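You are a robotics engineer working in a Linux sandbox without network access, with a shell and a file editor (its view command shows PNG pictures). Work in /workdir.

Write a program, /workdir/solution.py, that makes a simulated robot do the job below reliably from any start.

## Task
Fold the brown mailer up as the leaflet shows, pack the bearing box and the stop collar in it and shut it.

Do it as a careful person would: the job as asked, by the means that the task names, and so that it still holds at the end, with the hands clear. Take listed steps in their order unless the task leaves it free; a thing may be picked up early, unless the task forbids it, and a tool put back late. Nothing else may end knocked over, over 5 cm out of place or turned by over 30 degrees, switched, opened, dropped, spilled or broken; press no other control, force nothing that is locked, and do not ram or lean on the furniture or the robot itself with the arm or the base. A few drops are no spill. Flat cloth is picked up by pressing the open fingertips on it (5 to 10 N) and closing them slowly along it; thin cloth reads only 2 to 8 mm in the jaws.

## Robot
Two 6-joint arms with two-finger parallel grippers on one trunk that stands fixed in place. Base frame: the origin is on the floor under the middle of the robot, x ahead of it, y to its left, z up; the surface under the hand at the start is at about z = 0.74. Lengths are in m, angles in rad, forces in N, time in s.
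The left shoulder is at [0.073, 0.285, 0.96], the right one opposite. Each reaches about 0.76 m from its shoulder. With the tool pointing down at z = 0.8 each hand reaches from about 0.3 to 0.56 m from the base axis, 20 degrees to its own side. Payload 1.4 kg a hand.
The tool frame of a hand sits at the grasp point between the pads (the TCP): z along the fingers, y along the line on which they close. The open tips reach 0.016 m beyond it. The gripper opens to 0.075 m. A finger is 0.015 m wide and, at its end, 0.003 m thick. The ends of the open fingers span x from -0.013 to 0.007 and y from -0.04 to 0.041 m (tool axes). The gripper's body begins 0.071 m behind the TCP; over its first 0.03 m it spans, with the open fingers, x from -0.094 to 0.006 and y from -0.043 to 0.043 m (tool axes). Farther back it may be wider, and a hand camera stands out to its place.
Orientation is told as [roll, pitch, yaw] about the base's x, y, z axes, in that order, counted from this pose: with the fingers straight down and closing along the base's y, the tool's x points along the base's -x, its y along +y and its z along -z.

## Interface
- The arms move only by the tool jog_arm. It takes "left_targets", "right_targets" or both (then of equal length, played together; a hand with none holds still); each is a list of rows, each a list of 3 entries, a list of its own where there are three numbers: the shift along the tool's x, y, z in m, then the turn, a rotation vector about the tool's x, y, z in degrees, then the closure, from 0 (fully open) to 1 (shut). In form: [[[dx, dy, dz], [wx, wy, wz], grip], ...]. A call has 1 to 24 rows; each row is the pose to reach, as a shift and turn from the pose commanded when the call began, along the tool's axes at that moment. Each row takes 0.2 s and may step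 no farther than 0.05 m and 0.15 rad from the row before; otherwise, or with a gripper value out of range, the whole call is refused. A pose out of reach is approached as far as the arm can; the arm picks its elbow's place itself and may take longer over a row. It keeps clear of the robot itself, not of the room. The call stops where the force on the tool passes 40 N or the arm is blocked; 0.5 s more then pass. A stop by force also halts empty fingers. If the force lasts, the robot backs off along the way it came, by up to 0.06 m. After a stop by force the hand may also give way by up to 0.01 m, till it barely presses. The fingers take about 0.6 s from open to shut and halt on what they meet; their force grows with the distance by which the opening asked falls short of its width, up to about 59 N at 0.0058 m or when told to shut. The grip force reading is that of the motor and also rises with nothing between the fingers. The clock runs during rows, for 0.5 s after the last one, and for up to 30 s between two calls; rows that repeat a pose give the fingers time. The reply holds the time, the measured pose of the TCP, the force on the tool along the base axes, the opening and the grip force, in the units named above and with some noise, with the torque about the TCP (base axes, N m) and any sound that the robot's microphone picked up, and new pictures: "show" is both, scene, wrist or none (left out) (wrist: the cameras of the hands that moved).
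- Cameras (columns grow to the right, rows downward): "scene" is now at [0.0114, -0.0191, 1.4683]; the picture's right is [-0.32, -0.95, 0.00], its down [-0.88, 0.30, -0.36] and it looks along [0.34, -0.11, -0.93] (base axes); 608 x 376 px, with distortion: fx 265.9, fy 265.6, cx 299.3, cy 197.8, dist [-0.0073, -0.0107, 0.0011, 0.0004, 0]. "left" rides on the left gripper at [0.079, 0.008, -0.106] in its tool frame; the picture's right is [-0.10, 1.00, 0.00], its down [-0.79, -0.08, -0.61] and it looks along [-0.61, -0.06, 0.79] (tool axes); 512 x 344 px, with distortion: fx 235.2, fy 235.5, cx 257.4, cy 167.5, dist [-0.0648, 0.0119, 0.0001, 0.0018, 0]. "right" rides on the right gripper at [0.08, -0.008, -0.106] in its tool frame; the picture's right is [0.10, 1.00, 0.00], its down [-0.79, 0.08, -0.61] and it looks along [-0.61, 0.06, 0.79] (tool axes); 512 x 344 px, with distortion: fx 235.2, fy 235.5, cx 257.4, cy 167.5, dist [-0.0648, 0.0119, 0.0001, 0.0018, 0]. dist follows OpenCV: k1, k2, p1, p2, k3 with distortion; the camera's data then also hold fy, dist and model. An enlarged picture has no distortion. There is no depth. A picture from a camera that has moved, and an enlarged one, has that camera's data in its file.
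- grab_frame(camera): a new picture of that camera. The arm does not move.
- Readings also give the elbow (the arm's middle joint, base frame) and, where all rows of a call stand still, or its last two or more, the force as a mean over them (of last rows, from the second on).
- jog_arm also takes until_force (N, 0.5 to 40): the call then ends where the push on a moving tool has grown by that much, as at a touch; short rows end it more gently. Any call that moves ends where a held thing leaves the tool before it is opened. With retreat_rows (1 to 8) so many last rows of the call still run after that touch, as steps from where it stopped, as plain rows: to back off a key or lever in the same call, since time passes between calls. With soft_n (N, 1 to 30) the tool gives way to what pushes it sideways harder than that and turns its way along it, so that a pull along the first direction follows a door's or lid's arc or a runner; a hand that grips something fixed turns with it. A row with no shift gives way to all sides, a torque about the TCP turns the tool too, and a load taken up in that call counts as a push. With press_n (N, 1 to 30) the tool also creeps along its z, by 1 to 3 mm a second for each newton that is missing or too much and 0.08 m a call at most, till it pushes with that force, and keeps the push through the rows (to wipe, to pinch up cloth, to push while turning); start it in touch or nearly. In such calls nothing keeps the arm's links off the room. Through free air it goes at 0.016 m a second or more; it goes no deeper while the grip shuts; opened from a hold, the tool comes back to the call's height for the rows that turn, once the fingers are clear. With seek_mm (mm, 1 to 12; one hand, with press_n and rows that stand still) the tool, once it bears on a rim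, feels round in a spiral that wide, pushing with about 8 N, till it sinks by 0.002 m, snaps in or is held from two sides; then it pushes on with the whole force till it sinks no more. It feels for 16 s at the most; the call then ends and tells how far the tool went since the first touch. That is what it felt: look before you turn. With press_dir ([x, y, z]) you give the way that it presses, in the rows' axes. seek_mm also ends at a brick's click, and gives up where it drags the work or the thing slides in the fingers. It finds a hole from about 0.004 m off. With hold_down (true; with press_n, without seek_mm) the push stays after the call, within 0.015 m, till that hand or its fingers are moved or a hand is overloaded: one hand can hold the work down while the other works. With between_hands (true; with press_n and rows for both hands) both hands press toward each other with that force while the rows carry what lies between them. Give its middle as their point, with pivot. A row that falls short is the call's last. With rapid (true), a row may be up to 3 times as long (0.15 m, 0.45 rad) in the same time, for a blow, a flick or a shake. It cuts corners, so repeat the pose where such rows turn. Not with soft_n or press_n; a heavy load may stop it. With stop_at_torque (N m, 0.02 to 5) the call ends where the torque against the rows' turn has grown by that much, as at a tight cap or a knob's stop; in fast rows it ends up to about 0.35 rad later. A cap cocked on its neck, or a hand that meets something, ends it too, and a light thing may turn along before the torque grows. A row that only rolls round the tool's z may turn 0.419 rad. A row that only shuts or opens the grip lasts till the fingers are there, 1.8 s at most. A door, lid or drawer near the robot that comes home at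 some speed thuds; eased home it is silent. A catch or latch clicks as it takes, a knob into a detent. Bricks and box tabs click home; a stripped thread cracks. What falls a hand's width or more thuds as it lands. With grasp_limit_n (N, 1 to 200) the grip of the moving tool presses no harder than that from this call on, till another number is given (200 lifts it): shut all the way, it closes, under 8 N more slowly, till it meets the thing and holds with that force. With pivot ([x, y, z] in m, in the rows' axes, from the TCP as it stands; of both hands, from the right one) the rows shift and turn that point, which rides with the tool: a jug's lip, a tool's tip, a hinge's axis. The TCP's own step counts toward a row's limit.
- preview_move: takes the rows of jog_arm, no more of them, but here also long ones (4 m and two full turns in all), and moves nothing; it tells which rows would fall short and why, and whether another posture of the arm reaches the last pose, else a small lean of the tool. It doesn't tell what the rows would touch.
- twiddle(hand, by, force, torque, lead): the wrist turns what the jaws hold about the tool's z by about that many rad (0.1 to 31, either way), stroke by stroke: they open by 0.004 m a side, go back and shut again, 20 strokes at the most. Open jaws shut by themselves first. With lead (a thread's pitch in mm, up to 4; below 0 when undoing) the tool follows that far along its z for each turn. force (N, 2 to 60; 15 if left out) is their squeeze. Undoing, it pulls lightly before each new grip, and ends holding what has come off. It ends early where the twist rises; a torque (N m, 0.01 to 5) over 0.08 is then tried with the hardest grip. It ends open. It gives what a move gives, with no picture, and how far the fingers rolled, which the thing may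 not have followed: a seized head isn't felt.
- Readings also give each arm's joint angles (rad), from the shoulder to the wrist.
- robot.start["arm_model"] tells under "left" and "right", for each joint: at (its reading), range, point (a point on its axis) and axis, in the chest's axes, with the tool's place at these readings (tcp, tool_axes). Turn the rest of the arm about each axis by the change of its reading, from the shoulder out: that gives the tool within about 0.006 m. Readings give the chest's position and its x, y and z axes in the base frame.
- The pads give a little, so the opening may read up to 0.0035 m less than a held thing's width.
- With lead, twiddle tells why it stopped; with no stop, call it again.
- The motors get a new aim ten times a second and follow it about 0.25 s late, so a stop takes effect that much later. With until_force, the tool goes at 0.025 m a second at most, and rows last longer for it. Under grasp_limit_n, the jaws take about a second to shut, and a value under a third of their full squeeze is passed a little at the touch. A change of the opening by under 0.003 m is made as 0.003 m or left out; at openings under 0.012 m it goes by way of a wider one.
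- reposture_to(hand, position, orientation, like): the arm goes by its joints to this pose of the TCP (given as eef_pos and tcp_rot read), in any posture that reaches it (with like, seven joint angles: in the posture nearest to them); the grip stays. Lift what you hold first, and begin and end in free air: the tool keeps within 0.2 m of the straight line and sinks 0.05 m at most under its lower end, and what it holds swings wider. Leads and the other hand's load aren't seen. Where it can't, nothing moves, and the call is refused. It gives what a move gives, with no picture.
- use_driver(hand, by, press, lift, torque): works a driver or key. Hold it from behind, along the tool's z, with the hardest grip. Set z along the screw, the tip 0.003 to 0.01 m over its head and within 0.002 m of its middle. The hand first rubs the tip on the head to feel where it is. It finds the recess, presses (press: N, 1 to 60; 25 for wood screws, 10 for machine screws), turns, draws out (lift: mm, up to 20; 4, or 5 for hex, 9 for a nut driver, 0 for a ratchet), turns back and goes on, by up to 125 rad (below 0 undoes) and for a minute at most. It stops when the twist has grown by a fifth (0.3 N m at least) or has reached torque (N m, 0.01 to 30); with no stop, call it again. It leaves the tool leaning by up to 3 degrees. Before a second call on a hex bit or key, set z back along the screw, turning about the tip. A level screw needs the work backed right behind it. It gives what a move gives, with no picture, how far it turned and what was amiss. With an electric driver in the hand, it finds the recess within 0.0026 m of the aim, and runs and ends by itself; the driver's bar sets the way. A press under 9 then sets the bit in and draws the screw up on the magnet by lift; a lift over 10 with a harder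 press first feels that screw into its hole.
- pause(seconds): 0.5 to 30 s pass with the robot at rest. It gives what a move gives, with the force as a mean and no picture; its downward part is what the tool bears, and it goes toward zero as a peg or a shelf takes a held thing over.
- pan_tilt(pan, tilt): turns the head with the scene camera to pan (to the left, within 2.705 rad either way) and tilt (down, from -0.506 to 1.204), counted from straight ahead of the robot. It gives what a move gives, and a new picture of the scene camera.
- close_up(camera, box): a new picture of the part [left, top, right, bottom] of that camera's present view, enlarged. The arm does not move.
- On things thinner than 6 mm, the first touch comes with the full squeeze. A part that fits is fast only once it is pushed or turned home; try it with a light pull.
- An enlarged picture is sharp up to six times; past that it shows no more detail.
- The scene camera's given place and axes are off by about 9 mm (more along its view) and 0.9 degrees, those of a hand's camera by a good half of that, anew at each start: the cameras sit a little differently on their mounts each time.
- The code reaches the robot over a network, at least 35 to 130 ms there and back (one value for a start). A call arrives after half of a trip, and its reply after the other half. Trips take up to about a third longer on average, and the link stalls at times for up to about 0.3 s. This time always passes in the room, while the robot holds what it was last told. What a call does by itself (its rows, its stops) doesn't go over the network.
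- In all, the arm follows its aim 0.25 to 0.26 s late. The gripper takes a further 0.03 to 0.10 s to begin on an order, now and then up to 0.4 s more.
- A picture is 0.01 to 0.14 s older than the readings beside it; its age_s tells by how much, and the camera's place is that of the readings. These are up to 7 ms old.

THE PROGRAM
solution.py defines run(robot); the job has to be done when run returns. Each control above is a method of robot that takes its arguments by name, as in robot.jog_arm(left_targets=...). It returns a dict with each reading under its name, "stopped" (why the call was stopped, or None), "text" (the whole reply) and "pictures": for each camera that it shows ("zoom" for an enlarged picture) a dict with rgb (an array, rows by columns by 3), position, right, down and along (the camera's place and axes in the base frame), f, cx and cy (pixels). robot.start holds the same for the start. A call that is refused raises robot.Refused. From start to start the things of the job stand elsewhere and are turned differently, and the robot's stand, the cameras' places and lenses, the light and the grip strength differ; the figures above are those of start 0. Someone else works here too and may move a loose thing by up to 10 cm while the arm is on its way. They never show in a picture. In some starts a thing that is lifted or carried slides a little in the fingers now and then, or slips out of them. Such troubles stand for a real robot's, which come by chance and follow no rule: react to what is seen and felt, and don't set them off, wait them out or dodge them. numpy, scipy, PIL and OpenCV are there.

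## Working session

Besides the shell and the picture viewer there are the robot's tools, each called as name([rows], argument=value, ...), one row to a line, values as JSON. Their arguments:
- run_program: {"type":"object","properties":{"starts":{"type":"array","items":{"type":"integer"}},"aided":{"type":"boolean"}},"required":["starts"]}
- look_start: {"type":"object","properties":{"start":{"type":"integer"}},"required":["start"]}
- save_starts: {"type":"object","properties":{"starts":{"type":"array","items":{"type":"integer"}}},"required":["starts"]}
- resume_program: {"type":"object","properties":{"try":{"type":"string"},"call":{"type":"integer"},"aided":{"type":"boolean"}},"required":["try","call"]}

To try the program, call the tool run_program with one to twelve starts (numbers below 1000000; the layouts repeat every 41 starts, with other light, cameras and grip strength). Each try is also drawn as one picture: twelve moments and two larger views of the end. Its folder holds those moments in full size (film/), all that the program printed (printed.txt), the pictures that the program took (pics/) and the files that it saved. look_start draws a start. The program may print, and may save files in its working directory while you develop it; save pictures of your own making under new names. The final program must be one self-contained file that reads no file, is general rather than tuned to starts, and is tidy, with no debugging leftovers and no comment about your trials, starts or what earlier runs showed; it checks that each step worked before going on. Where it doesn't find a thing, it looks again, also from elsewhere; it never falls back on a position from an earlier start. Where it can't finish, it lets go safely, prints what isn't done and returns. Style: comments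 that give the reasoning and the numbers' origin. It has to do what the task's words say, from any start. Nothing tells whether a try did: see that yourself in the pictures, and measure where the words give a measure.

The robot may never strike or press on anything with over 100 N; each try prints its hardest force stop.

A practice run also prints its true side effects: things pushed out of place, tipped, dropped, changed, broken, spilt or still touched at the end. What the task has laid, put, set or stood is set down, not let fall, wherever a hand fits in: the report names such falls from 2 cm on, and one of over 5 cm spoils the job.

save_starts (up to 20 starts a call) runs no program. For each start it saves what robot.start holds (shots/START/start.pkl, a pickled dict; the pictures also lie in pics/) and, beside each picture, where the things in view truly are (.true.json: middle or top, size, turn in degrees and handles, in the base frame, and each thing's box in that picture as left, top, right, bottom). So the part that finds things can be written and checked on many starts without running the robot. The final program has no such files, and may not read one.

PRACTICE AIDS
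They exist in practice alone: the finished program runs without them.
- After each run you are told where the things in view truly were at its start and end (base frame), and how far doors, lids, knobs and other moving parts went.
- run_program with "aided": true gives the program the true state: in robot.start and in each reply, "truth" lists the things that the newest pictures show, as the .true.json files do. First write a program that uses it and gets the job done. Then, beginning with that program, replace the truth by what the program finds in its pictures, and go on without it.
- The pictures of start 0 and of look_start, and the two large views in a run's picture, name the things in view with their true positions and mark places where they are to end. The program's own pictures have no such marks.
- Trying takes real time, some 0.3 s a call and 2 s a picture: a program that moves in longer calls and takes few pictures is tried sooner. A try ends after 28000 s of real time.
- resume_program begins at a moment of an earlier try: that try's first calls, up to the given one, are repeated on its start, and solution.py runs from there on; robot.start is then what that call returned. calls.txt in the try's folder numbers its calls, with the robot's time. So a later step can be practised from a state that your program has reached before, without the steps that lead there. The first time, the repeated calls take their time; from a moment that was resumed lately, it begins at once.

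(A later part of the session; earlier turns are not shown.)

```bash
cd /workdir && cat src/h_fold.py && cat solution.py
```

```text
from g_job import *  #DEV


def between(value, knots, *columns):
    return vec(*(np.interp(value, knots, column) for column in columns))


class Folder(Job):
    def on(self, name, x, y, z=0, **angles):
        """A point of a panel's flat outline in the mailer frame, and the way that folds the panel."""
        T = panel_poses({**self.angles, **{n.replace('_', ' '): a for n, a in angles.items()}})[name]
        return apply(T, (x, y, z)), T[:3, 2]

    def bend(self, hand, path, start, end, force, most, stride=14):
        rig, angles = self.rig, np.arange(start - 20, end + 20.0)
        track, reached = np.array([path(a).point for a in angles]), start
        for _ in range(30):
            way = path(min(reached + stride, end + 4))
            rig.go({hand: way.but(force=force * way.force)}, step=14, settle=1)
            tip = rig.point(hand)
            reached = angles[np.linalg.norm(track - tip, axis=1).argmin()]
            self.st(f'bend {reached:.0f} f{force:.1f}', hand)
            force = max(force + 0.14 * (way.point - tip) @ way.force, 0)
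            if reached >= end - 3 or force > most:
                break
        return reached

    def ease(self, hand, path, start, end):
        self.rig.go({hand: [path(a).but(force=0) for a in np.linspace(start, end, 7)[1:]]}, step=14)

    def crease(self, hand, s):
        rig, force, first = self.rig, 7, None
        for _ in range(10):
            _, y, z = self.tip(hand)
            fold = angle(z, s * y - WALL_Y)
            push = turn(2, self.place[2]) @ unit(vec(0, -s * sin(fold), cos(fold)) - 0.5 * UP)
            rig.go({hand: rig.here(hand, force * push)}, step=6, settle=2)
            _, y, z = self.tip(hand)
            fold = angle(z, s * y - WALL_Y)
            first = first or fold
            self.st(f'crease {force:.0f} {fold:.1f} {fold + (141 - first) / 2:.1f}', hand)
            if fold + (141 - first) / 2 > 156:
                break
            force = min(max(force + 2, 9 - rig.load(hand) @ push) if fold < first + 9 else force + 2, 36)
        return push

    def behind_lid(self, hand, lid=4):
        def path(fold):
            x, y, *lean, drag = between(
                fold + lid - 4, (0, 15, 35, 60, 80, 100, 112, 124, 135, 137),
                (68, 68, 68, 68, 68, 68, 64, 54, 42, 42), (186, 186, 186, 186, 186, 186, 186, 150, 106, 106),
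                (60, 70, 72, 68, 58, 46, 40, 30, 24, 24), (-10, -10, -10, 0, 8, 14, 10, 12, 16, 16),
                (0, 0, 0, 0, 0, 0, 10, 35, 62, 62), (0, 0, 0, 0.4, 0.4, 0.4, 0.6, 0.6, 0.6, 0))
            point, push = self.on('lid', x, y, -4, back=fold, lid=lid)
            return self.way(hand, point, lean, 0, 0, unit(push - drag * vec(0, cos(fold), sin(fold))))
        return path

    def lift_back(self, hand):
        rig, other, path = self.rig, OTHER[hand], self.behind_lid(hand)
        self.peel(hand, (134.5, 186), 0, 32, 25)
        rig.go({hand: self.way(hand, (160, 186, 70), (50, -10, 0))})
        self.hold(other, (20, -14), (30, -16, 90), 0, 24)
        rig.go({hand: [self.way(hand, (x, 186, z), (lean, -10, 0), 0, 0, (-push, 0, 0.7 * push)) for x, z, lean, push in
                       ((150, 20, 55, 0), (145, 2, 55, 0), (118, 2, 55, 0), (92, 3, 57, 1.5), (66, 8, 60, 2))]}, step=15)
        self.st('under', hand)
        reached = self.bend(hand, path, 8, 100, 2, 6)
        self.ease(hand, path, reached, 34)
        self.let_go(other, (130, -20, 110))
        self.let_go(hand, (110, 0, 10))
        self.angles.update({'back': 50, hand + ' wing': 20})

    def astride_front(self, hand, x):
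        def path(fold):
            lean = np.interp(fold, (20, 60, 110, 160), (28, 32, 25, 15))
            edge, push = self.on('front', x, -119, -CARD / 2, front=fold)
            along = vec(0, sin(lean), -cos(lean)) if fold < 90 - lean else vec(0, cos(fold), -sin(fold))
            width = np.interp(fold, (90, 120), (50, 30))
            return self.way(hand, edge + 11 * along, (np.interp(fold, (10, 50), (5, 18)), -lean, 90), width, 1, push)
        return path

    def lift_front(self, hand):
        rig, other, path = self.rig, OTHER[hand], self.astride_front(hand, 55)
        self.peel(hand, (55, -119), -90, 33, -18)
        rig.go({hand: self.way(hand, (55, -135, 70), (5, -28, 90), 50, 1)})
        self.hold(other, (55, -2), (28, 0, 90), 55, 28)
        rig.go({hand: [self.way(hand, p, (5, -28, 90), 50, 1) for p in ((55, -130, 3), (55, -116, 3))]}, step=25)
        self.st('under', hand)
        reached = self.bend(hand, path, 8, 76, 3, 9)
        self.ease(hand, path, reached, 20)
        self.let_go(other, (110, 0, 90))
        self.let_go(hand, (0, -20, 70))
        self.angles['front'] = 35

    def fold_back(self, hand):
        rig, other, path = self.rig, OTHER[hand], self.behind_lid(hand)
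        self.hold(other, (168, 0), (40, 0, 90), OPENING, 30)
        rig.go({hand: [self.way(hand, (180, 40, 110), (40, -10, 40)), self.way(hand, (160, 165, 70), (66, -25, 0)),
                       path(36).but(force=0)]})
        self.angles['back'] = 0  #DEV
        self.bend(hand, path, 44, 134, 0.5, 6, 12)
        self.crease(hand, 1)
        rig.go({hand: rig.here(hand, -20 * UP)}, step=12, settle=1)
        self.st('pinned', hand)

        def under_tuck(fold, x=58):
            point, closing = self.on('tuck', x, 255, 16, back=161, lid=-fold)
            return self.way(other, point, between(fold, (15, 58), (70, 64), (-13, -38), (0, -35)), 0, 0, -closing)
        self.let_go(other, (20, 0, 45))
        self.st('let go', hand)
        rig.go({other: [under_tuck(-3, 170).but(force=0), under_tuck(-3).but(force=0)]})
        self.st('under')
        reached = self.bend(other, under_tuck, -3, 60, 1.5, 7)
        self.st('opened')
        self.ease(other, under_tuck, reached, 15)
        self.let_go(other, (110, -10, 10))
        self.hold(other, (168, 0), (40, 0, 90), OPENING, 30, height=90)
        rig.go({hand: rig.here(hand, -4 * UP)}, step=8)
        self.angles['lid'] = -25
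        self.ease(hand, self.behind_lid(hand, -26), 152, 82)
        self.let_go(hand, (100, -5, 10))
        self.let_go(other, (30, -10, 60))
        self.angles.update({'back': 92, 'left back ear': -38, 'right back ear': -38})

    def fold_front(self, hand):
        rig, other, path = self.rig, OTHER[hand], self.astride_front(hand, -35)
        self.hold(other, (168, 0), (40, 0, 90), OPENING, 30, height=90)
        rig.go({hand: [path(20).but(force=0).raised(70), path(20).but(force=0)]}, step=25)
        self.bend(hand, path, 30, 138, 1, 8)
        push = self.crease(hand, -1)
        rig.go({hand: rig.here(hand, 5 * push)}, step=8)
        self.ease(hand, path, 136, 78)
        self.let_go(hand)
        self.let_go(other)
        self.angles.update({'front': 92, 'left front ear': -38, 'right front ear': -38})

    def ear(self, hand, wall):
        s, knots = (-1 if wall == 'front' else 1), (0, 30, 60, 90, 120, 145, 165)
        leans = (((53, 48, 42, 40, 38, 35, 35), (-22, -26, -24, -12, -3, 4, 6), (-25, -35, -50, -65, -72, -75, -75)) if s < 0 else
                 ((58, 58, 57, 50, 40, 30, 22), (-12, -12, -13, -20, -30, -37, -39), (-12, -10, -15, -30, -45, -58, -68)))

        def path(fold, x=130, z=-4):
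            point, push = self.on(f'right {wall} ear', x, 72 * s, z, **{f'right_{wall}_ear': fold})
            return self.way(hand, point, between(fold, knots, *leans), 0, 0, push)
        self.rig.go({hand: [self.way(hand, point, between(0, knots, *leans)) 
                            for point in ((205, 40 * s, 45), (180, 118 * s, 22), (110, 118 * s, 17))]})
        self.rig.go({hand: [path(-62, 122).but(force=0), path(-15).but(force=path(-15).force)]}, step=15)
        self.st('behind', hand)
        reached = self.bend(hand, path, -15, 155, 1.5, 5, stride=24)
        self.ease(hand, path, reached, 75)
        self.rig.go({hand: [path(75, 135, -16).but(force=0), path(75, 135, -30).but(force=0).raised(70)]}, step=25)
        self.angles[f'{hand} {wall} ear'] = 85
        self.st('free', hand)

    def astride(self, hand, point, tilt, lean, width, force=(0, 0, 0)):
        """The jaws across a side wall, tilted outward and leant toward the front; point is the inner tip."""
        return self.way(hand, point, attitude_of(turn(1, tilt) @ turn(0, lean) @ attitude(0, 0, 0)), width, 1, force)

    def raising(self, hand):
        def path(fold):
            curl, tilt, depth, lean, width = between(fold, (0, 20, 45, 95), (10, 24, 24, 24), (52, 52, 50, 42), (8, 10, 13, 22),
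                                                     (8, 12, 18, 20), (0, 0, 0, 56))
            edge, push = self.on('right inner', 223, -8, -CARD / 2 - 2, right_outer=fold, right_top=curl / 3, right_inner=2 * curl / 3)
            slope = max(fold + curl, 90 - tilt)
            return self.astride(hand, edge - depth * vec(cos(slope), 0, sin(slope)), tilt, lean, width, push)
        return path

    def rolling(self, hand):
        def path(curl):
            outer, inner, tilt, y, lean, back = between(
                curl, (25, 60, 90, 120, 150, 180), (96, 98, 92, 90, 90, 90), (16, 38, 52, 66, 78, 90), (42, 36, 25, 14, 5, 0),
                (-8, -14, -20, -20, -20, -20), (20, 23, 26, 26, 26, 26), (108, 100, 96, 96, 95.5, 95))
            point, push = self.on('right inner', 201, y, -CARD / 2 - 1, right_outer=outer, right_top=curl - inner, right_inner=inner)
            return self.astride(hand, point, tilt, lean, min((back - point[0]) / cos(tilt), OPENING), push)
        return path

    def roll_side(self, hand):
        rig, other = self.rig, OTHER[hand]
        self.peel(hand, (226, -28), 0, 32, 24, 66)
        outside = self.astride(hand, (238, -8, 2), 52, 8, 0)
        rig.go({hand: outside.raised(60)})
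        self.hold(other, (35, 6), (26, -6, 88), 0, 22, height=100)
        rig.go({hand: [outside.raised(15), outside, self.astride(hand, (211, -8, 2), 52, 8, 0)]}, step=20)
        self.st('under', hand)
        self.bend(hand, self.raising(hand), 0, 95, 1.2, 5)
        self.bend(hand, self.rolling(hand), 25, 128, 1.5, 9)
        rig.go({hand: [self.astride(hand, (66, -18, 30), 5, 24, 31, (1.5, 0, -2)),
                       self.astride(hand, (68, -16, 9), 0, 22, 30, (1.5, 0, -2))]}, step=8, settle=1)
        self.st('low', hand)
        rig.gripping.add(hand)
        rig.clicks = 0
        for squeeze in (30, 45):
            rig.go({hand: self.astride(hand, (84.5, -16, 10), 0, 22, 10)}, step=6, settle=5, grasp_limit_n=squeeze)
            self.st(f'shut {squeeze}', hand)
            if rig.width(hand) < 11.5:
                break

    def seat(self, hand):
        rig, other = self.rig, OTHER[hand]
        press = unit(0.6 * rig.way[hand].pose[:3, 2] - UP)
        for squeeze in (10, 5):
            rig.go({hand: rig.here(hand, 26 * press, 0)}, step=10, settle=3, grasp_limit_n=squeeze)
            self.st(f'push {squeeze} clicks {rig.clicks}', hand)
            if rig.clicks:
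                break
        rig.gripping.discard(hand)
        here = rig.here(hand)
        rig.go({hand: [here.but(width=10), here.but(width=30), here.but(width=30)]}, grasp_limit_n=200)
        self.let_go(hand, (0, -30, 90))
        self.let_go(other, (20, -10, 100))
        self.angles.update({f'{hand} {name}': 90 for name in ('outer', 'top', 'inner', 'back ear', 'front ear')}, back=88, front=88)

    def ears(self, hand):
        self.hold(OTHER[hand], (176, -10), (36, 0, 90), 72, 31, height=60)
        self.ear(hand, 'back')
        self.ear(hand, 'front')
        self.let_go(OTHER[hand], (50, 0, 80))
import sys; sys.path.insert(0,'/workdir/src')
from h_fold import *
def run(robot):
    j=Folder.restore(robot,'058_start17',316); rig=j.rig; R,Lh='right','left'
    def st(t): j.st(f'{t} g{rig.reply["left_gripper_force"]} c{rig.clicks}',Lh)
    def w(z,width): return j.way(Lh,(90,-16,z),attitude_of(turn(0,22)@attitude(0,0,0)),width)
    rig.gripping.discard(Lh)
    rig.go({Lh:w(10,14)},settle=3); st('open')
    rig.go({Lh:w(22,14)},settle=1,step=10); st('up')
    rig.gripping.add(Lh)
    rig.go({Lh:w(22,14)},settle=5,grasp_limit_n=6); st('light')
    press = unit(0.6 * rig.way[Lh].pose[:3, 2] - UP)
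    for f in (8,14,20):
        if rig.clicks: break
        rig.go({Lh:rig.here(Lh,f*press,0)},step=6,settle=2); st(f'push {f}')
    j.save()
    robot.pan_tilt(pan=2.5,tilt=-0.5)
```

```bash
cd /workdir && cat src/f_rig.py src/g_job.py
```

```text
from e_bench import *  #DEV
import pickle  #DEV


# ---------------------------------------------------------------- moving and looking

# Moves are written in a frame that lies on the bench, mostly the mailer's. AHEAD is the
# frame of a mailer that squarely faces the robot: x to the robot's right, y away from it.
AHEAD = -90.0
UPRIGHT = turn(2, -AHEAD) @ TOOL_DOWN      # fingers down, closing along x, camera toward -y


def attitude(lean_x, lean_y, roll):
    """An upright hand, rolled about the vertical and then leant over toward +x and +y."""
    return rot((-lean_y, lean_x, 0)) @ turn(2, roll) @ UPRIGHT


def attitude_of(R):
    back = -R[:, 2]
    lean = back[:2] * np.degrees(np.arccos(np.clip(back[2], -1, 1))) / (np.linalg.norm(back[:2]) + 1e-9)
    camera = rot((-lean[1], lean[0], 0)).T @ R[:, 0]
    return vec(*lean, np.degrees(np.arctan2(camera[0], -camera[1])))


class Way:
    """A waypoint in the base frame, kept as numbers that may be interpolated.

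    point is where the tip of one finger's pad (finger = 1 or -1, along the tool's y) or the
    middle between both tips (0) is to be, and force is what it is to exert there."""

    def __init__(self, numbers):
        self.numbers = numbers
        self.point, self.force = numbers[0:3], numbers[3:6]
        self.width, self.offset = numbers[9], vec(0, numbers[10], TIP)
        R = turn(2, AHEAD) @ attitude(*numbers[6:9])
        self.pose = pose(R, self.point - R @ self.offset)

    @staticmethod
    def at(place, point, lean, width=0, finger=0, force=(0, 0, 0)):
        """From a point, lean (x, y, roll) and force given in the frame at place."""
        frame, extra = on_table(place), wrap(place[2] - AHEAD)
        lean = turn(2, extra) @ vec(*lean) + extra * UP
        return Way(np.r_[apply(frame, point), frame[:3, :3] @ force, lean, width, finger * width / 2])

    @staticmethod
    def of(T, width, side=0, force=(0, 0, 0)):
        """From a pose of the tool in the base frame, with the point side mm along the tool's y."""
        return Way(np.r_[apply(T, (0, side, TIP)), force, attitude_of(turn(2, -AHEAD) @ T[:3, :3]), width, side])

    def turned(self, by):
        """Turned about its point by a rotation vector in the base frame."""
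        numbers = self.numbers.copy()
        numbers[6:9] = attitude_of(turn(2, -AHEAD) @ rot(by) @ self.pose[:3, :3])
        return Way(numbers)

    def raised(self, height):
        return self.but(self.point + height * UP)

    def toward(self, other, share):
        return Way(self.numbers + share * (other.numbers - self.numbers))

    def but(self, point=None, force=None, width=None):
        numbers = self.numbers.copy()
        for part, value in ((slice(0, 3), point), (slice(3, 6), force)):
            if value is not None:
                numbers[part] = value
        if width is not None:
            numbers[9:] = width, numbers[10] * width / max(self.width, 1e-6)
        return Way(numbers)


class Rig:
    """The robot, with moves through true waypoints and pictures with true poses."""

    def __init__(self, robot):
        self.robot, self.reply = robot, robot.start
        self.arms = {hand: Arm(hand) for hand in SIDE}
        self.calibration = Calibration(self.arms)
        self.commanded, self.way, self.gripping, self.unsure = {}, {}, set(), set()
        self.overview = self.bench = None
        self.clicks = 0
        self.calls, self.truth = 0, {}  #DEV
        for hand in SIDE:
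            self.take_pose(hand)

    def call(self, name, **arguments):
        self.calls += 1  #DEV
        reply = getattr(self.robot, name)(**arguments)
        if 'left_joint angles' in reply:
            self.reply = reply
        self.clicks += sum(line.count('click') for line in reply['text'].splitlines() if line.startswith('heard'))
        self.note(name, reply)  #DEV
        return reply

    def joints(self, hand):
        return self.arms[hand].joints(self.reply)

    def width(self, hand):
        return 1000 * self.reply[hand + '_grip_width']

    def load(self, hand):
        """Force on the tool along the base axes."""
        return np.array(self.reply.get(hand + '_mean force', self.reply[hand + '_contact_force']), float)

    def tool(self, hand):
        return self.arms[hand].true_pose(self.joints(hand), load=self.load(hand), at=self.way[hand].offset)

    def here(self, hand, force=(0, 0, 0), side=None):
        """A waypoint where the hand has truly come to rest: its force is then the only one."""
        way = self.way[hand]
        return Way.of(self.tool(hand), way.width, way.offset[1] if side is None else side, force)

    def point(self, hand):
        """Where the point of the present waypoint has truly got to."""
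        return apply(self.tool(hand), self.way[hand].offset)

    def take_pose(self, hand):
        """Goes on from where the arm stands, as the robot does after a stop."""
        T, old = self.arms[hand].true_pose(self.joints(hand)), self.way.get(hand)
        self.commanded[hand] = self.arms[hand].chain(self.joints(hand))[0]
        self.way[hand] = Way.of(T, old.width, old.offset[1]) if old else Way.of(T, self.width(hand))

    def aim(self, hand, way):
        return self.arms[hand].aim(way.pose, way.point, way.force)

    def go(self, paths, step=45, settle=0, **options):
        """Plays {hand: waypoints} together, step mm in each row of 0.2 s."""
        paths = {hand: path if isinstance(path, list) else [path] for hand, path in paths.items()}
        rows, now = [], {hand: self.way[hand] for hand in paths}
        for i in range(max(map(len, paths.values()))):
            goal = {hand: path[min(i, len(path) - 1)] for hand, path in paths.items()}
            count = 1
            for hand in paths:
                before = self.aim(hand, now[hand]) if rows else self.commanded[hand]
                change = as_nudge(inverse(before) @ self.aim(hand, goal[hand]))
                # 8 degrees keep a row within the 0.15 rad that it may turn
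                count = max(count, np.linalg.norm(change[:3]) / step, np.linalg.norm(change[3:]) / 8)
                if goal[hand].force.any():      # the jaws act sooner than the arm, so in touch they go slowly
                    count = max(count, abs(goal[hand].width - now[hand].width) / 4)
            count = int(np.ceil(count - 0.01))
            rows += [{hand: now[hand].toward(goal[hand], (k + 1) / count) for hand in paths} for k in range(count)]
            now = goal
        self.play(rows + rows[-1:] * settle, **options)

    def play(self, rows, **options):
        """Sends rows of waypoints, split where one would step too far, 24 to a call."""
        hands, steps = list(rows[0]), []
        before = {hand: self.commanded[hand] for hand in hands}
        for row in rows:
            change = {hand: as_nudge(inverse(before[hand]) @ self.aim(hand, row[hand])) for hand in hands}
            count = int(max(max(np.linalg.norm(c[:3]) / 49, np.linalg.norm(c[3:]) / 8.5) for c in change.values())) + 1
            steps += [(row, {hand: before[hand] @ nudge(change[hand] * (k + 1) / count) for hand in hands})
                      for k in range(count)]
            before = steps[-1][1]
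        self.check(rows)  #DEV
        for first in range(0, len(steps), 24):
            chunk, targets = steps[first:first + 24], {}
            for hand in hands:
                shifts = [as_nudge(inverse(self.commanded[hand]) @ poses[hand]) for _, poses in chunk]
                targets[hand + '_targets'] = [
                    [(shift[:3] / 1000).tolist(), shift[3:].tolist(),
                     1.0 if hand in self.gripping else float(np.clip(1 - row[hand].width / OPENING, 0, 1))]
                    for shift, (row, _) in zip(shifts, chunk)]
                self.way[hand], self.commanded[hand] = chunk[-1][0][hand], chunk[-1][1][hand]
            reply = self.call('jog_arm', **targets, **options)
            short = [hand for hand in hands if f'{hand} hand out of reach' in reply['text']]
            if reply['stopped'] or short:
                for hand in SIDE if reply['stopped'] else short:
                    self.take_pose(hand)
                    self.unsure.add(hand)
                raise Missed(reply['stopped'] or 'a pose was out of reach')

    def confirm(self, hand):
        """An arm settles for a moment after a stop, so its aim is known anew only by an absolute move."""
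        T = self.commanded[hand]
        try:
            self.call('reposture_to', hand=hand, position=(T[:3, 3] / 1000).tolist(),
                      orientation=Rotation.from_matrix(T[:3, :3] @ TOOL_DOWN).as_euler('xyz').tolist(),
                      like=list(self.reply[hand + '_joint angles']))
            self.unsure.discard(hand)
        except self.robot.Refused:
            pass

    def room(self, hand, poses, width=OPENING):
        """Clearance of the hand in each pose from shelf, leaflet and joint limits (3 mm to the degree)."""
        points = apply(poses, hand_points(width))
        shelf = np.linalg.norm(np.maximum(np.maximum(SHELF.min(0) - points, points - SHELF.max(0)), 0), axis=-1)
        gaps = np.minimum(shelf - 8, self.bench.leaflet_gap(points) if self.bench else 99)
        return np.minimum(gaps.min(-1), 3 * self.arms[hand].margin(poses))

    def room_along(self, hand, ways):
        return self.room(hand, np.array([way.pose for way in ways])).min()

    def picture(self, data, hand=None):
        """A picture with its true pose and the robot's own parts marked."""
        picture = Picture(data)
        picture.arm = self.arms.get(hand)
        if hand:
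            picture.joints = self.joints(hand)
            picture.mount = inverse(picture.arm.chain(picture.joints)[0]) @ picture.told
        picture.pose = self.calibration.camera(picture)
        solids = [SHELF]
        for name, arm in self.arms.items():
            solids += arm.solids(self.joints(name), self.width(name))
        picture.hide(solids, 6 if hand else int(picture.focal[0] / 130))
        self.pictures = getattr(self, 'pictures', [])[-3:] + [picture]  #DEV
        return picture

    def hand_picture(self, hand):
        return self.picture(self.call('grab_frame', camera=hand)['pictures'][hand], hand)

    def scene_picture(self):
        """The head looks straight ahead and as far down as it can, and is never moved again."""
        self.overview = self.picture(self.call('pan_tilt', pan=0.0, tilt=1.2)['pictures']['scene'])
        return self.overview

    def close_up(self, points):
        """An enlarged part of the scene camera's view that holds these points."""
        pixels = self.overview.project(points)
        middle, half = (pixels.max(0) + pixels.min(0)) / 2, (pixels.max(0) - pixels.min(0)) / 2 + 6
        size = vec(*self.overview.size[::-1]) - 1
        half = np.minimum(max(half / size) * size, size / 2)
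        middle = np.clip(middle, half, size - half)
        box = [int(round(v)) for v in (*(middle - half), *(middle + half))]
        return self.picture(self.call('close_up', camera='scene', box=box)['pictures']['zoom'])
    #DEV<
    def note(self, name, reply):
        for t in reply.get('truth') or []: self.truth[t['name'].replace('brown mailer ','')]=t
        self.fresh=[t['name'].replace('brown mailer ','') for t in reply.get('truth') or []]
        if reply.get('stopped'): log('STOP',self.calls,reply['stopped'])
        for line in reply['text'].splitlines():
            if line and not line.startswith(('t:','left_','right_','chest','head','truth','{','[')) and not any(k in line for k in('stops so far','stopped in row','picture','joints allow','taken','cx and cy')) and len(line)<400: log('  >',self.calls,line)
    def check(self, rows):
        for hand in rows[0]:
            m=min(self.arms[hand].margin(r[hand].pose) for r in rows)
            if m<2: log('REACH',self.calls+1,hand,round(m,1),*[self.arms[hand].solve(r[hand].pose)[0].round() for r in rows if self.arms[hand].margin(r[hand].pose)==m][:1])
            if m<-4: raise Failed('reach')
        import sys; sys.path.insert(0,'/workdir'); from plan import handpts,cKDTree
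        worst={}
        for r in rows:
            W={**self.way,**r}; P={h:apply(W[h].pose,handpts(int(round(W[h].width/5)*5))) for h in SIDE}
            d={'hands':cKDTree(P['left'][::2]).query(P['right'][::2],distance_upper_bound=40)[0].min()-8}
            for h in r:
                far=np.linalg.norm(P[h]-apply(W[h].pose,TIP*UP),axis=1)>55
                d['table '+h]=P[h][far,2].min()-TABLE+5; d['shelf '+h]=np.linalg.norm(np.maximum(np.maximum(SHELF.min(0)-P[h],P[h]-SHELF.max(0)),0),axis=1).min()
            for k,v in d.items(): worst[k]=min(worst.get(k,99),v)
        bad={k:round(v) for k,v in worst.items() if v<14}
        if bad: log('NEAR',self.calls+1,bad)
    #DEV>
from f_rig import *  #DEV


# ---------------------------------------------------------------- the job

class Job:
    def __init__(self, robot):
        self.rig = Rig(robot)
        self.place, self.angles = None, {}
        self.items = goods()

    def rest(self, *hands, out=300):
        self.rig.go({hand: Way.at((0, 0, AHEAD), (-out * SIDE[hand], 340, 210), (0, 0, 0), OPENING) for hand in hands or SIDE})
        for hand in sorted(self.rig.unsure & set(hands or SIDE)):
            self.rig.confirm(hand)

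    def stand_aside(self):
        self.rig.go({hand: [Way.at((0, 0, AHEAD), (-420 * s, 340, 215), (0, -10, 0), OPENING),
                            Way.at((0, 0, AHEAD), (-600 * s, 240, 220), (20 * s, -10, 40 * s), OPENING)]
                     for hand, s in SIDE.items()})

    def see(self, item, picture, around=None):
        """Looks for the item in a picture and notes its place; tells whether it was found."""
        spot = item.spot(picture, self.rig.bench, around)
        if spot is not None and picture is self.rig.overview:
            picture = self.rig.close_up(block((-65, 65), (-65, 65), (0,)) + (*spot, TABLE))
        place = None if spot is None else item.fit(picture, spot)
        if place is not None:
            item.place = place
        return place is not None

    def grasps(self, item, place, pitches):
        """Ways to hold the item at place, the jaws level and square to its sides: (roll, pitch, way)."""
        turns = np.arange(0, 360, 15) if item.round else np.arange(0, 360, 90) + place[2] - AHEAD
        return [(roll, pitch, Way.at((*place[:2], AHEAD), (0, 0, 4 + 6 * abs(sin(pitch))),
                                     (pitch * sin(roll), -pitch * cos(roll), roll), OPENING))
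                for roll in wrap(turns) for pitch in pitches]

    def pick(self, item, hand, pitches):
        rig = self.rig
        for _ in range(6):
            def merit(grasp):
                roll, pitch, way = grasp
                return min(rig.room_along(hand, [way, way.raised(30), way.raised(70)]), 40) - 0.2 * abs(pitch) - 0.05 * abs(roll)
            aimed = item.place
            roll, pitch, way = max(self.grasps(item, aimed, pitches), key=merit)
            way = way.but(way.point - 8 * way.pose[:3, 2] / way.pose[2, 2] * (1, 1, 0))
            log('grasp', roll, pitch, merit((roll, pitch, way)))
            rig.go({hand: way.raised(60)}, settle=1)
            if not self.see(item, rig.hand_picture(hand), aimed):
                raise Failed('item')
            change = item.place - aimed
            if np.linalg.norm(change[:2]) > 15 or (not item.round and abs((change[2] + 45) % 90 - 45) > 6):
                continue
            way = way.but(way.point + (*change[:2], 0))
            rig.go({hand: [way.raised(30), way]}, step=15, settle=1)
            self.st('down', hand)
            rig.gripping.add(hand)
            rig.go({hand: way}, settle=4, grasp_limit_n=item.squeeze)
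            self.st('grip', hand)
            if abs(rig.width(hand) - item.width + 1.5) < 4:
                return roll, pitch, way
            self.release(hand)
        raise Failed('pick')

    def release(self, hand, width=OPENING, rise=60):
        rig = self.rig
        rig.gripping.discard(hand)
        way = rig.way[hand].but(width=width)
        rig.go({hand: [way] * 3 + [way.raised(rise)]}, step=20, grasp_limit_n=200)

    def park(self, item, hand, spot):
        rig = self.rig
        roll, pitch, way = self.pick(item, hand, (-20, 0, 20))
        goal = way.but(way.point + (*(spot - item.place[:2]), 0))
        rig.go({hand: [way.raised(14), goal.raised(14)]}, step=20)
        self.st('carried', hand)
        rig.go({hand: goal.raised(-2)}, step=8, settle=1)
        self.st('set', hand)
        self.release(hand)
        self.see(item, rig.hand_picture(hand), spot)

    def find_mailer(self):
        rig = self.rig
        self.rest(out=420)
        picture = rig.scene_picture()
        place, share = match_blank(picture, vec(400, -50), 300, np.arange(-180, 180, 4))
        log('blank', place, share)
        self.place = place

    def calibrate(self, leans):
        rig, calibration = self.rig, self.rig.calibration
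        calibration.places.append(self.place)
        calibration.add(rig.close_up(np.vstack(footprint(self.place, {}))))
        spots = apply(on_table(self.place), [(0, y, 0) for y in range(0, 161, 20)])
        for hand in SIDE:
            s = -SIDE[hand]
            for (lean_x, lean_y, roll), height in leans:
                lean = (s * lean_x, lean_y, s * roll)
                sight = attitude(*lean) @ (-73, 0, 122)
                ways = [Way.at((*spot[:2], AHEAD), height * sight / sight[2], lean, OPENING) for spot in spots]
                ways = [way for way in ways if rig.room(hand, way.pose) > 12]
                if ways:
                    rig.go({hand: min(ways, key=lambda way: abs(way.point[0] - 400))}, settle=2)
                    calibration.add(rig.hand_picture(hand))
            self.rest(hand)
        self.place = calibration.places[-1]
        rig.overview.pose = calibration.camera(rig.overview)
        log('calibrated', calibration.cost, self.place, *('\n' + str(a.errors.round(1)) for a in rig.arms.values()))

    def locate(self, names=(), spread=15, angle_spread=20):
        rig = self.rig
        picture = rig.close_up(np.vstack(footprint(self.place, self.angles)))
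        camera = inverse(picture.pose)

        def model(x):
            frame = camera @ on_table(x[:3])
            return [{n: frame @ T for n, T in panel_poses({**self.angles, **dict(zip(names, x[3:]))}).items()}]
        fit = EdgeFit([picture], model, np.r_[self.place, [self.angles.get(n, 0) for n in names]],
                      [spread, spread, spread / 3] + [angle_spread] * len(names), (20, 14, 9, 5, 3, 2))
        log('locate', fit.x.round(1), 'moved', (fit.x[:3] - self.place).round(1), fit.count(), round(fit.share(), 2), self.true())
        if fit.share() < 0.25:
            raise Missed('the mailer is not where it was')
        self.place = fit.x[:3]
        self.angles.update(zip(names, fit.x[3:]))

    def way(self, hand, point, lean, width=0, finger=0, force=(0, 0, 0)):
        """A waypoint in the mailer frame, written for the right hand and mirrored for the left."""
        s = -SIDE[hand]
        flip = vec(s, 1, 1)
        return Way.at(self.place, flip * point, vec(s, 1, s) * lean, width, s * finger, flip * force)

    def tip(self, hand):
        """Where the hand's point is, in the coordinates of way()."""
        return apply(inverse(on_table(self.place)), self.rig.point(hand)) * (-SIDE[hand], 1, 1)

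    def touch(self, hand, way, height=70):
        """Comes down on a waypoint. Joint friction keeps the hand up to 5 mm above its aim."""
        self.rig.go({hand: [way.raised(height), way.raised(12)]})
        self.rig.go({hand: way.raised(-7)}, step=7, settle=1)

    def hold(self, hand, spot, lean=(25, 0, 90), width=OPENING, force=20, height=70):
        way = self.way(hand, (*spot, CARD), lean, width)
        self.touch(hand, way, height)
        self.rig.go({hand: self.rig.here(hand, force * unit(0.6 * way.pose[:3, 2] - UP))}, step=14, settle=1)
        self.st('hold', hand)

    def let_go(self, hand, shift=(0, 0, 60)):
        here = self.rig.here(hand)
        shift = turn(2, self.place[2]) @ (vec(-SIDE[hand], 1, 1) * shift)
        self.rig.go({hand: [here, here.but(here.point + shift)]}, step=25)

    def peel(self, hand, edge, heading, to, lean=0, opening=OPENING):
        rig, edge, out = self.rig, vec(*edge, 0), vec(cos(heading), sin(heading), 0)
        inner = -1 if heading < -45 else 1
        level = rot(lean * out) @ attitude(0, 0, heading + 90 * (1 - inner))
        middle = edge + (4 - opening / 2) * out + (CARD / 2 + 6 * abs(sin(lean))) * UP
        down = self.way(hand, middle, attitude_of(rot(-2.5 * np.cross(out, UP)) @ level), opening)
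        side = -SIDE[hand] * inner
        hinge, press = np.cross(-side * down.pose[:3, 1], UP), unit(0.4 * down.pose[:3, 2] - UP)
        self.touch(hand, down)
        self.cop('touch', hand)
        for _ in range(2):
            rig.go({hand: rig.here(hand, 26 * press, side * opening / 4)}, step=14, settle=2)
            self.cop('down', hand)
        rig.gripping.add(hand)
        rig.go({hand: rig.way[hand].but(width=opening - 4)}, settle=4, grasp_limit_n=9)
        self.cop('closed', hand)
        width = rig.width(hand)
        pivot = Way.of(rig.tool(hand), width, side * width / 2)
        rig.play([{hand: pivot.turned(tilt * hinge).but(force=(26 - 4 * tilt / to) * press)}
                  for tilt in (-1, -0.5, 0, 0.5, 1, 1.5, 2, 3, *np.linspace(4, to, 10))])
        self.cop('tilted', hand)
        held = rig.width(hand) > opening - 19
        rig.gripping.discard(hand)
        rig.play([{hand: rig.way[hand].but(force=force * press, width=opening)} for force in (20, 16, 12, 8, 4)], grasp_limit_n=200)
        rig.go({hand: [rig.here(hand).raised(8), down.raised(60)]}, step=25)
        return held

    def slide(self, goal, corners, squeeze=3):
        rig, place = self.rig, self.place
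        change = vec(*(goal[:2] - place[:2]), wrap(goal[2] - place[2]))

        def tip(hand, share, back, z, push=0, down=0, drag=0):
            spot, inward = vec(*corners[hand][:2], 0), vec(cos(corners[hand][2]), sin(corners[hand][2]), 0)
            here, ahead = on_table(place + share * change), on_table(place + (share + 0.01) * change)
            force = push * here[:3, :3] @ unit(sum(vec(*c[:2], 0) for c in corners.values()) - 2 * spot)
            force += drag * unit(apply(ahead, spot) - apply(here, spot)) - down * UP
            return self.upright(hand, apply(here, spot - back * inward + z * UP)).but(force=force)
        rig.go({h: [tip(h, 0, 14, 60), tip(h, 0, 14, 10)] for h in SIDE})
        rig.go({h: [tip(h, 0, 14, -1, 0, 2), tip(h, 0, 0, -1, squeeze + 1, 2)] for h in SIDE}, step=7, settle=1)
        self.st('in')
        rig.go({h: [tip(h, k, 0, -1, squeeze, 2, 2.2) for k in np.linspace(0, 1, 6)[1:]] for h in SIDE}, step=12, settle=2)
        self.place = np.array(goal, float)
        self.st('slid')
        rig.go({h: [tip(h, 1, 0, 0), tip(h, 1, 10, 8), tip(h, 1, 14, 60)] for h in SIDE}, step=20)

    @staticmethod
    def upright(hand, point):
        """A shut hand at a point of the bench, leaning just a little for reach or off the shelf."""
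        away = point[:2] - (60, 300 * SIDE[hand])
        lean = np.interp(np.linalg.norm(away), (400, 500), (0, -12)) * unit(away) + (np.interp(point[0], (200, 260), (12, 0)), 0)
        return Way(np.r_[point, 0, 0, 0, -lean[1], lean[0], -60 * SIDE[hand] + 0.4 * angle(away[1], away[0]), 0, 0])

    def snap(self, tag, half=170, centre=(0, 0, 40)):  #DEV
        p = self.rig.close_up(apply(on_table(self.place), block((-half, half), (-half * .6, half * .6), (0,)) + centre))  #DEV
        cv2.imwrite(f'{self.rig.calls:03d}_{tag}.png', p.rgb[..., ::-1].astype(np.uint8))  #DEV
    #DEV<
    def peek(self,hand,tag,k=1,half=22):
        rig=self.rig; c=Picture(rig.robot.start['pictures'][hand]) if False else None
        T=rig.way[hand].offset*(1,k,1); a=rig.arms[hand]; s=-SIDE[hand]
        R=np.column_stack([(0.1*s,1,0),(-.79,.08*s,-.61),(-.61,.06*s,.79)]); q=R.T@(T+(3,0,0)-vec(79.5,-8*s,-106)); u=vec(257,167)+235*q[:2]/q[2]
        r=rig.call('close_up',camera=hand,box=[int(u[0]-half*1.5),int(u[1]-half),int(u[0]+half*1.5),int(u[1]+half)])
        cv2.imwrite(f'{rig.calls:03d}_{tag}.png',r['pictures']['zoom']['rgb'][...,::-1])
    def true(self):
        T=self.rig.truth; ab=lambda n:''.join(w[0] for w in n.split()).upper() if ' ' in n else n
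        if 'brown mailer' not in T: return ''
        m=T['brown mailer']
        return '| '+' '.join(f"{ab(n)}={T[n]['now']:.0f}" for n in sorted(self.rig.fresh) if 'now' in T[n] and abs(T[n]['now'])>0.6)+f" M{[round(1000*c) for c in m['centre']]} {m['yaw']}"+(f" tilt {m['tilt']}" if m['tilt'] else '')
    def cop(self,tag,hand):
        rig=self.rig; T=rig.tool(hand); F=T[:3,:3].T@rig.load(hand); M=T[:3,:3].T@np.array(rig.reply[hand+'_moment'])*1000; G=inverse(on_table(self.place))@T; w=rig.width(hand)
        log(rig.calls,tag,'cop %.0f'%((M[0]+16*F[1])/F[2]) if abs(F[2])>2 else '','F',F.round(1),'tips',*(apply(G,(0,k*w/2,16)).round(1) for k in (1,-1)),'w%.1f'%w,'g',rig.reply[hand+'_gripper_force'],self.true())
    def st(self,tag,*hands):
        rig=self.rig; F=inverse(on_table(self.place))
        log(rig.calls,f"{rig.reply['t']:.0f}s",tag,*(f"{h[0]} {apply(F,rig.point(h)).round(1)} e{(F[:3,:3]@(rig.point(h)-rig.way[h].point)).round(0)} F{(F[:3,:3]@rig.load(h)).round(1)} w{rig.width(h):.1f}" for h in hands or SIDE),self.true())
    def save(self,tag=''):
        r=self.rig.robot; self.rig.robot=None; rep=self.rig.reply; self.rig.reply={k:v for k,v in rep.items() if k!='pictures'}
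        pickle.dump(self,open(f'state_{self.rig.calls}.pkl','wb')); self.rig.robot=r; log('SAVED',self.rig.calls,tag)
    @classmethod
    def restore(cls,robot,run,n):
        j=pickle.load(open(f'/workdir/runs/{run}/state_{n}.pkl','rb')); j.__class__=cls; j.rig.robot=robot; j.rig.clicks=0; j.rig.unsure=getattr(j.rig,'unsure',set()); j.rig.gripping=getattr(j.rig,'gripping',set()); j.items=getattr(j,'items',goods()); j.rig.bench=getattr(j.rig,'bench',None); return j
    #DEV>
```

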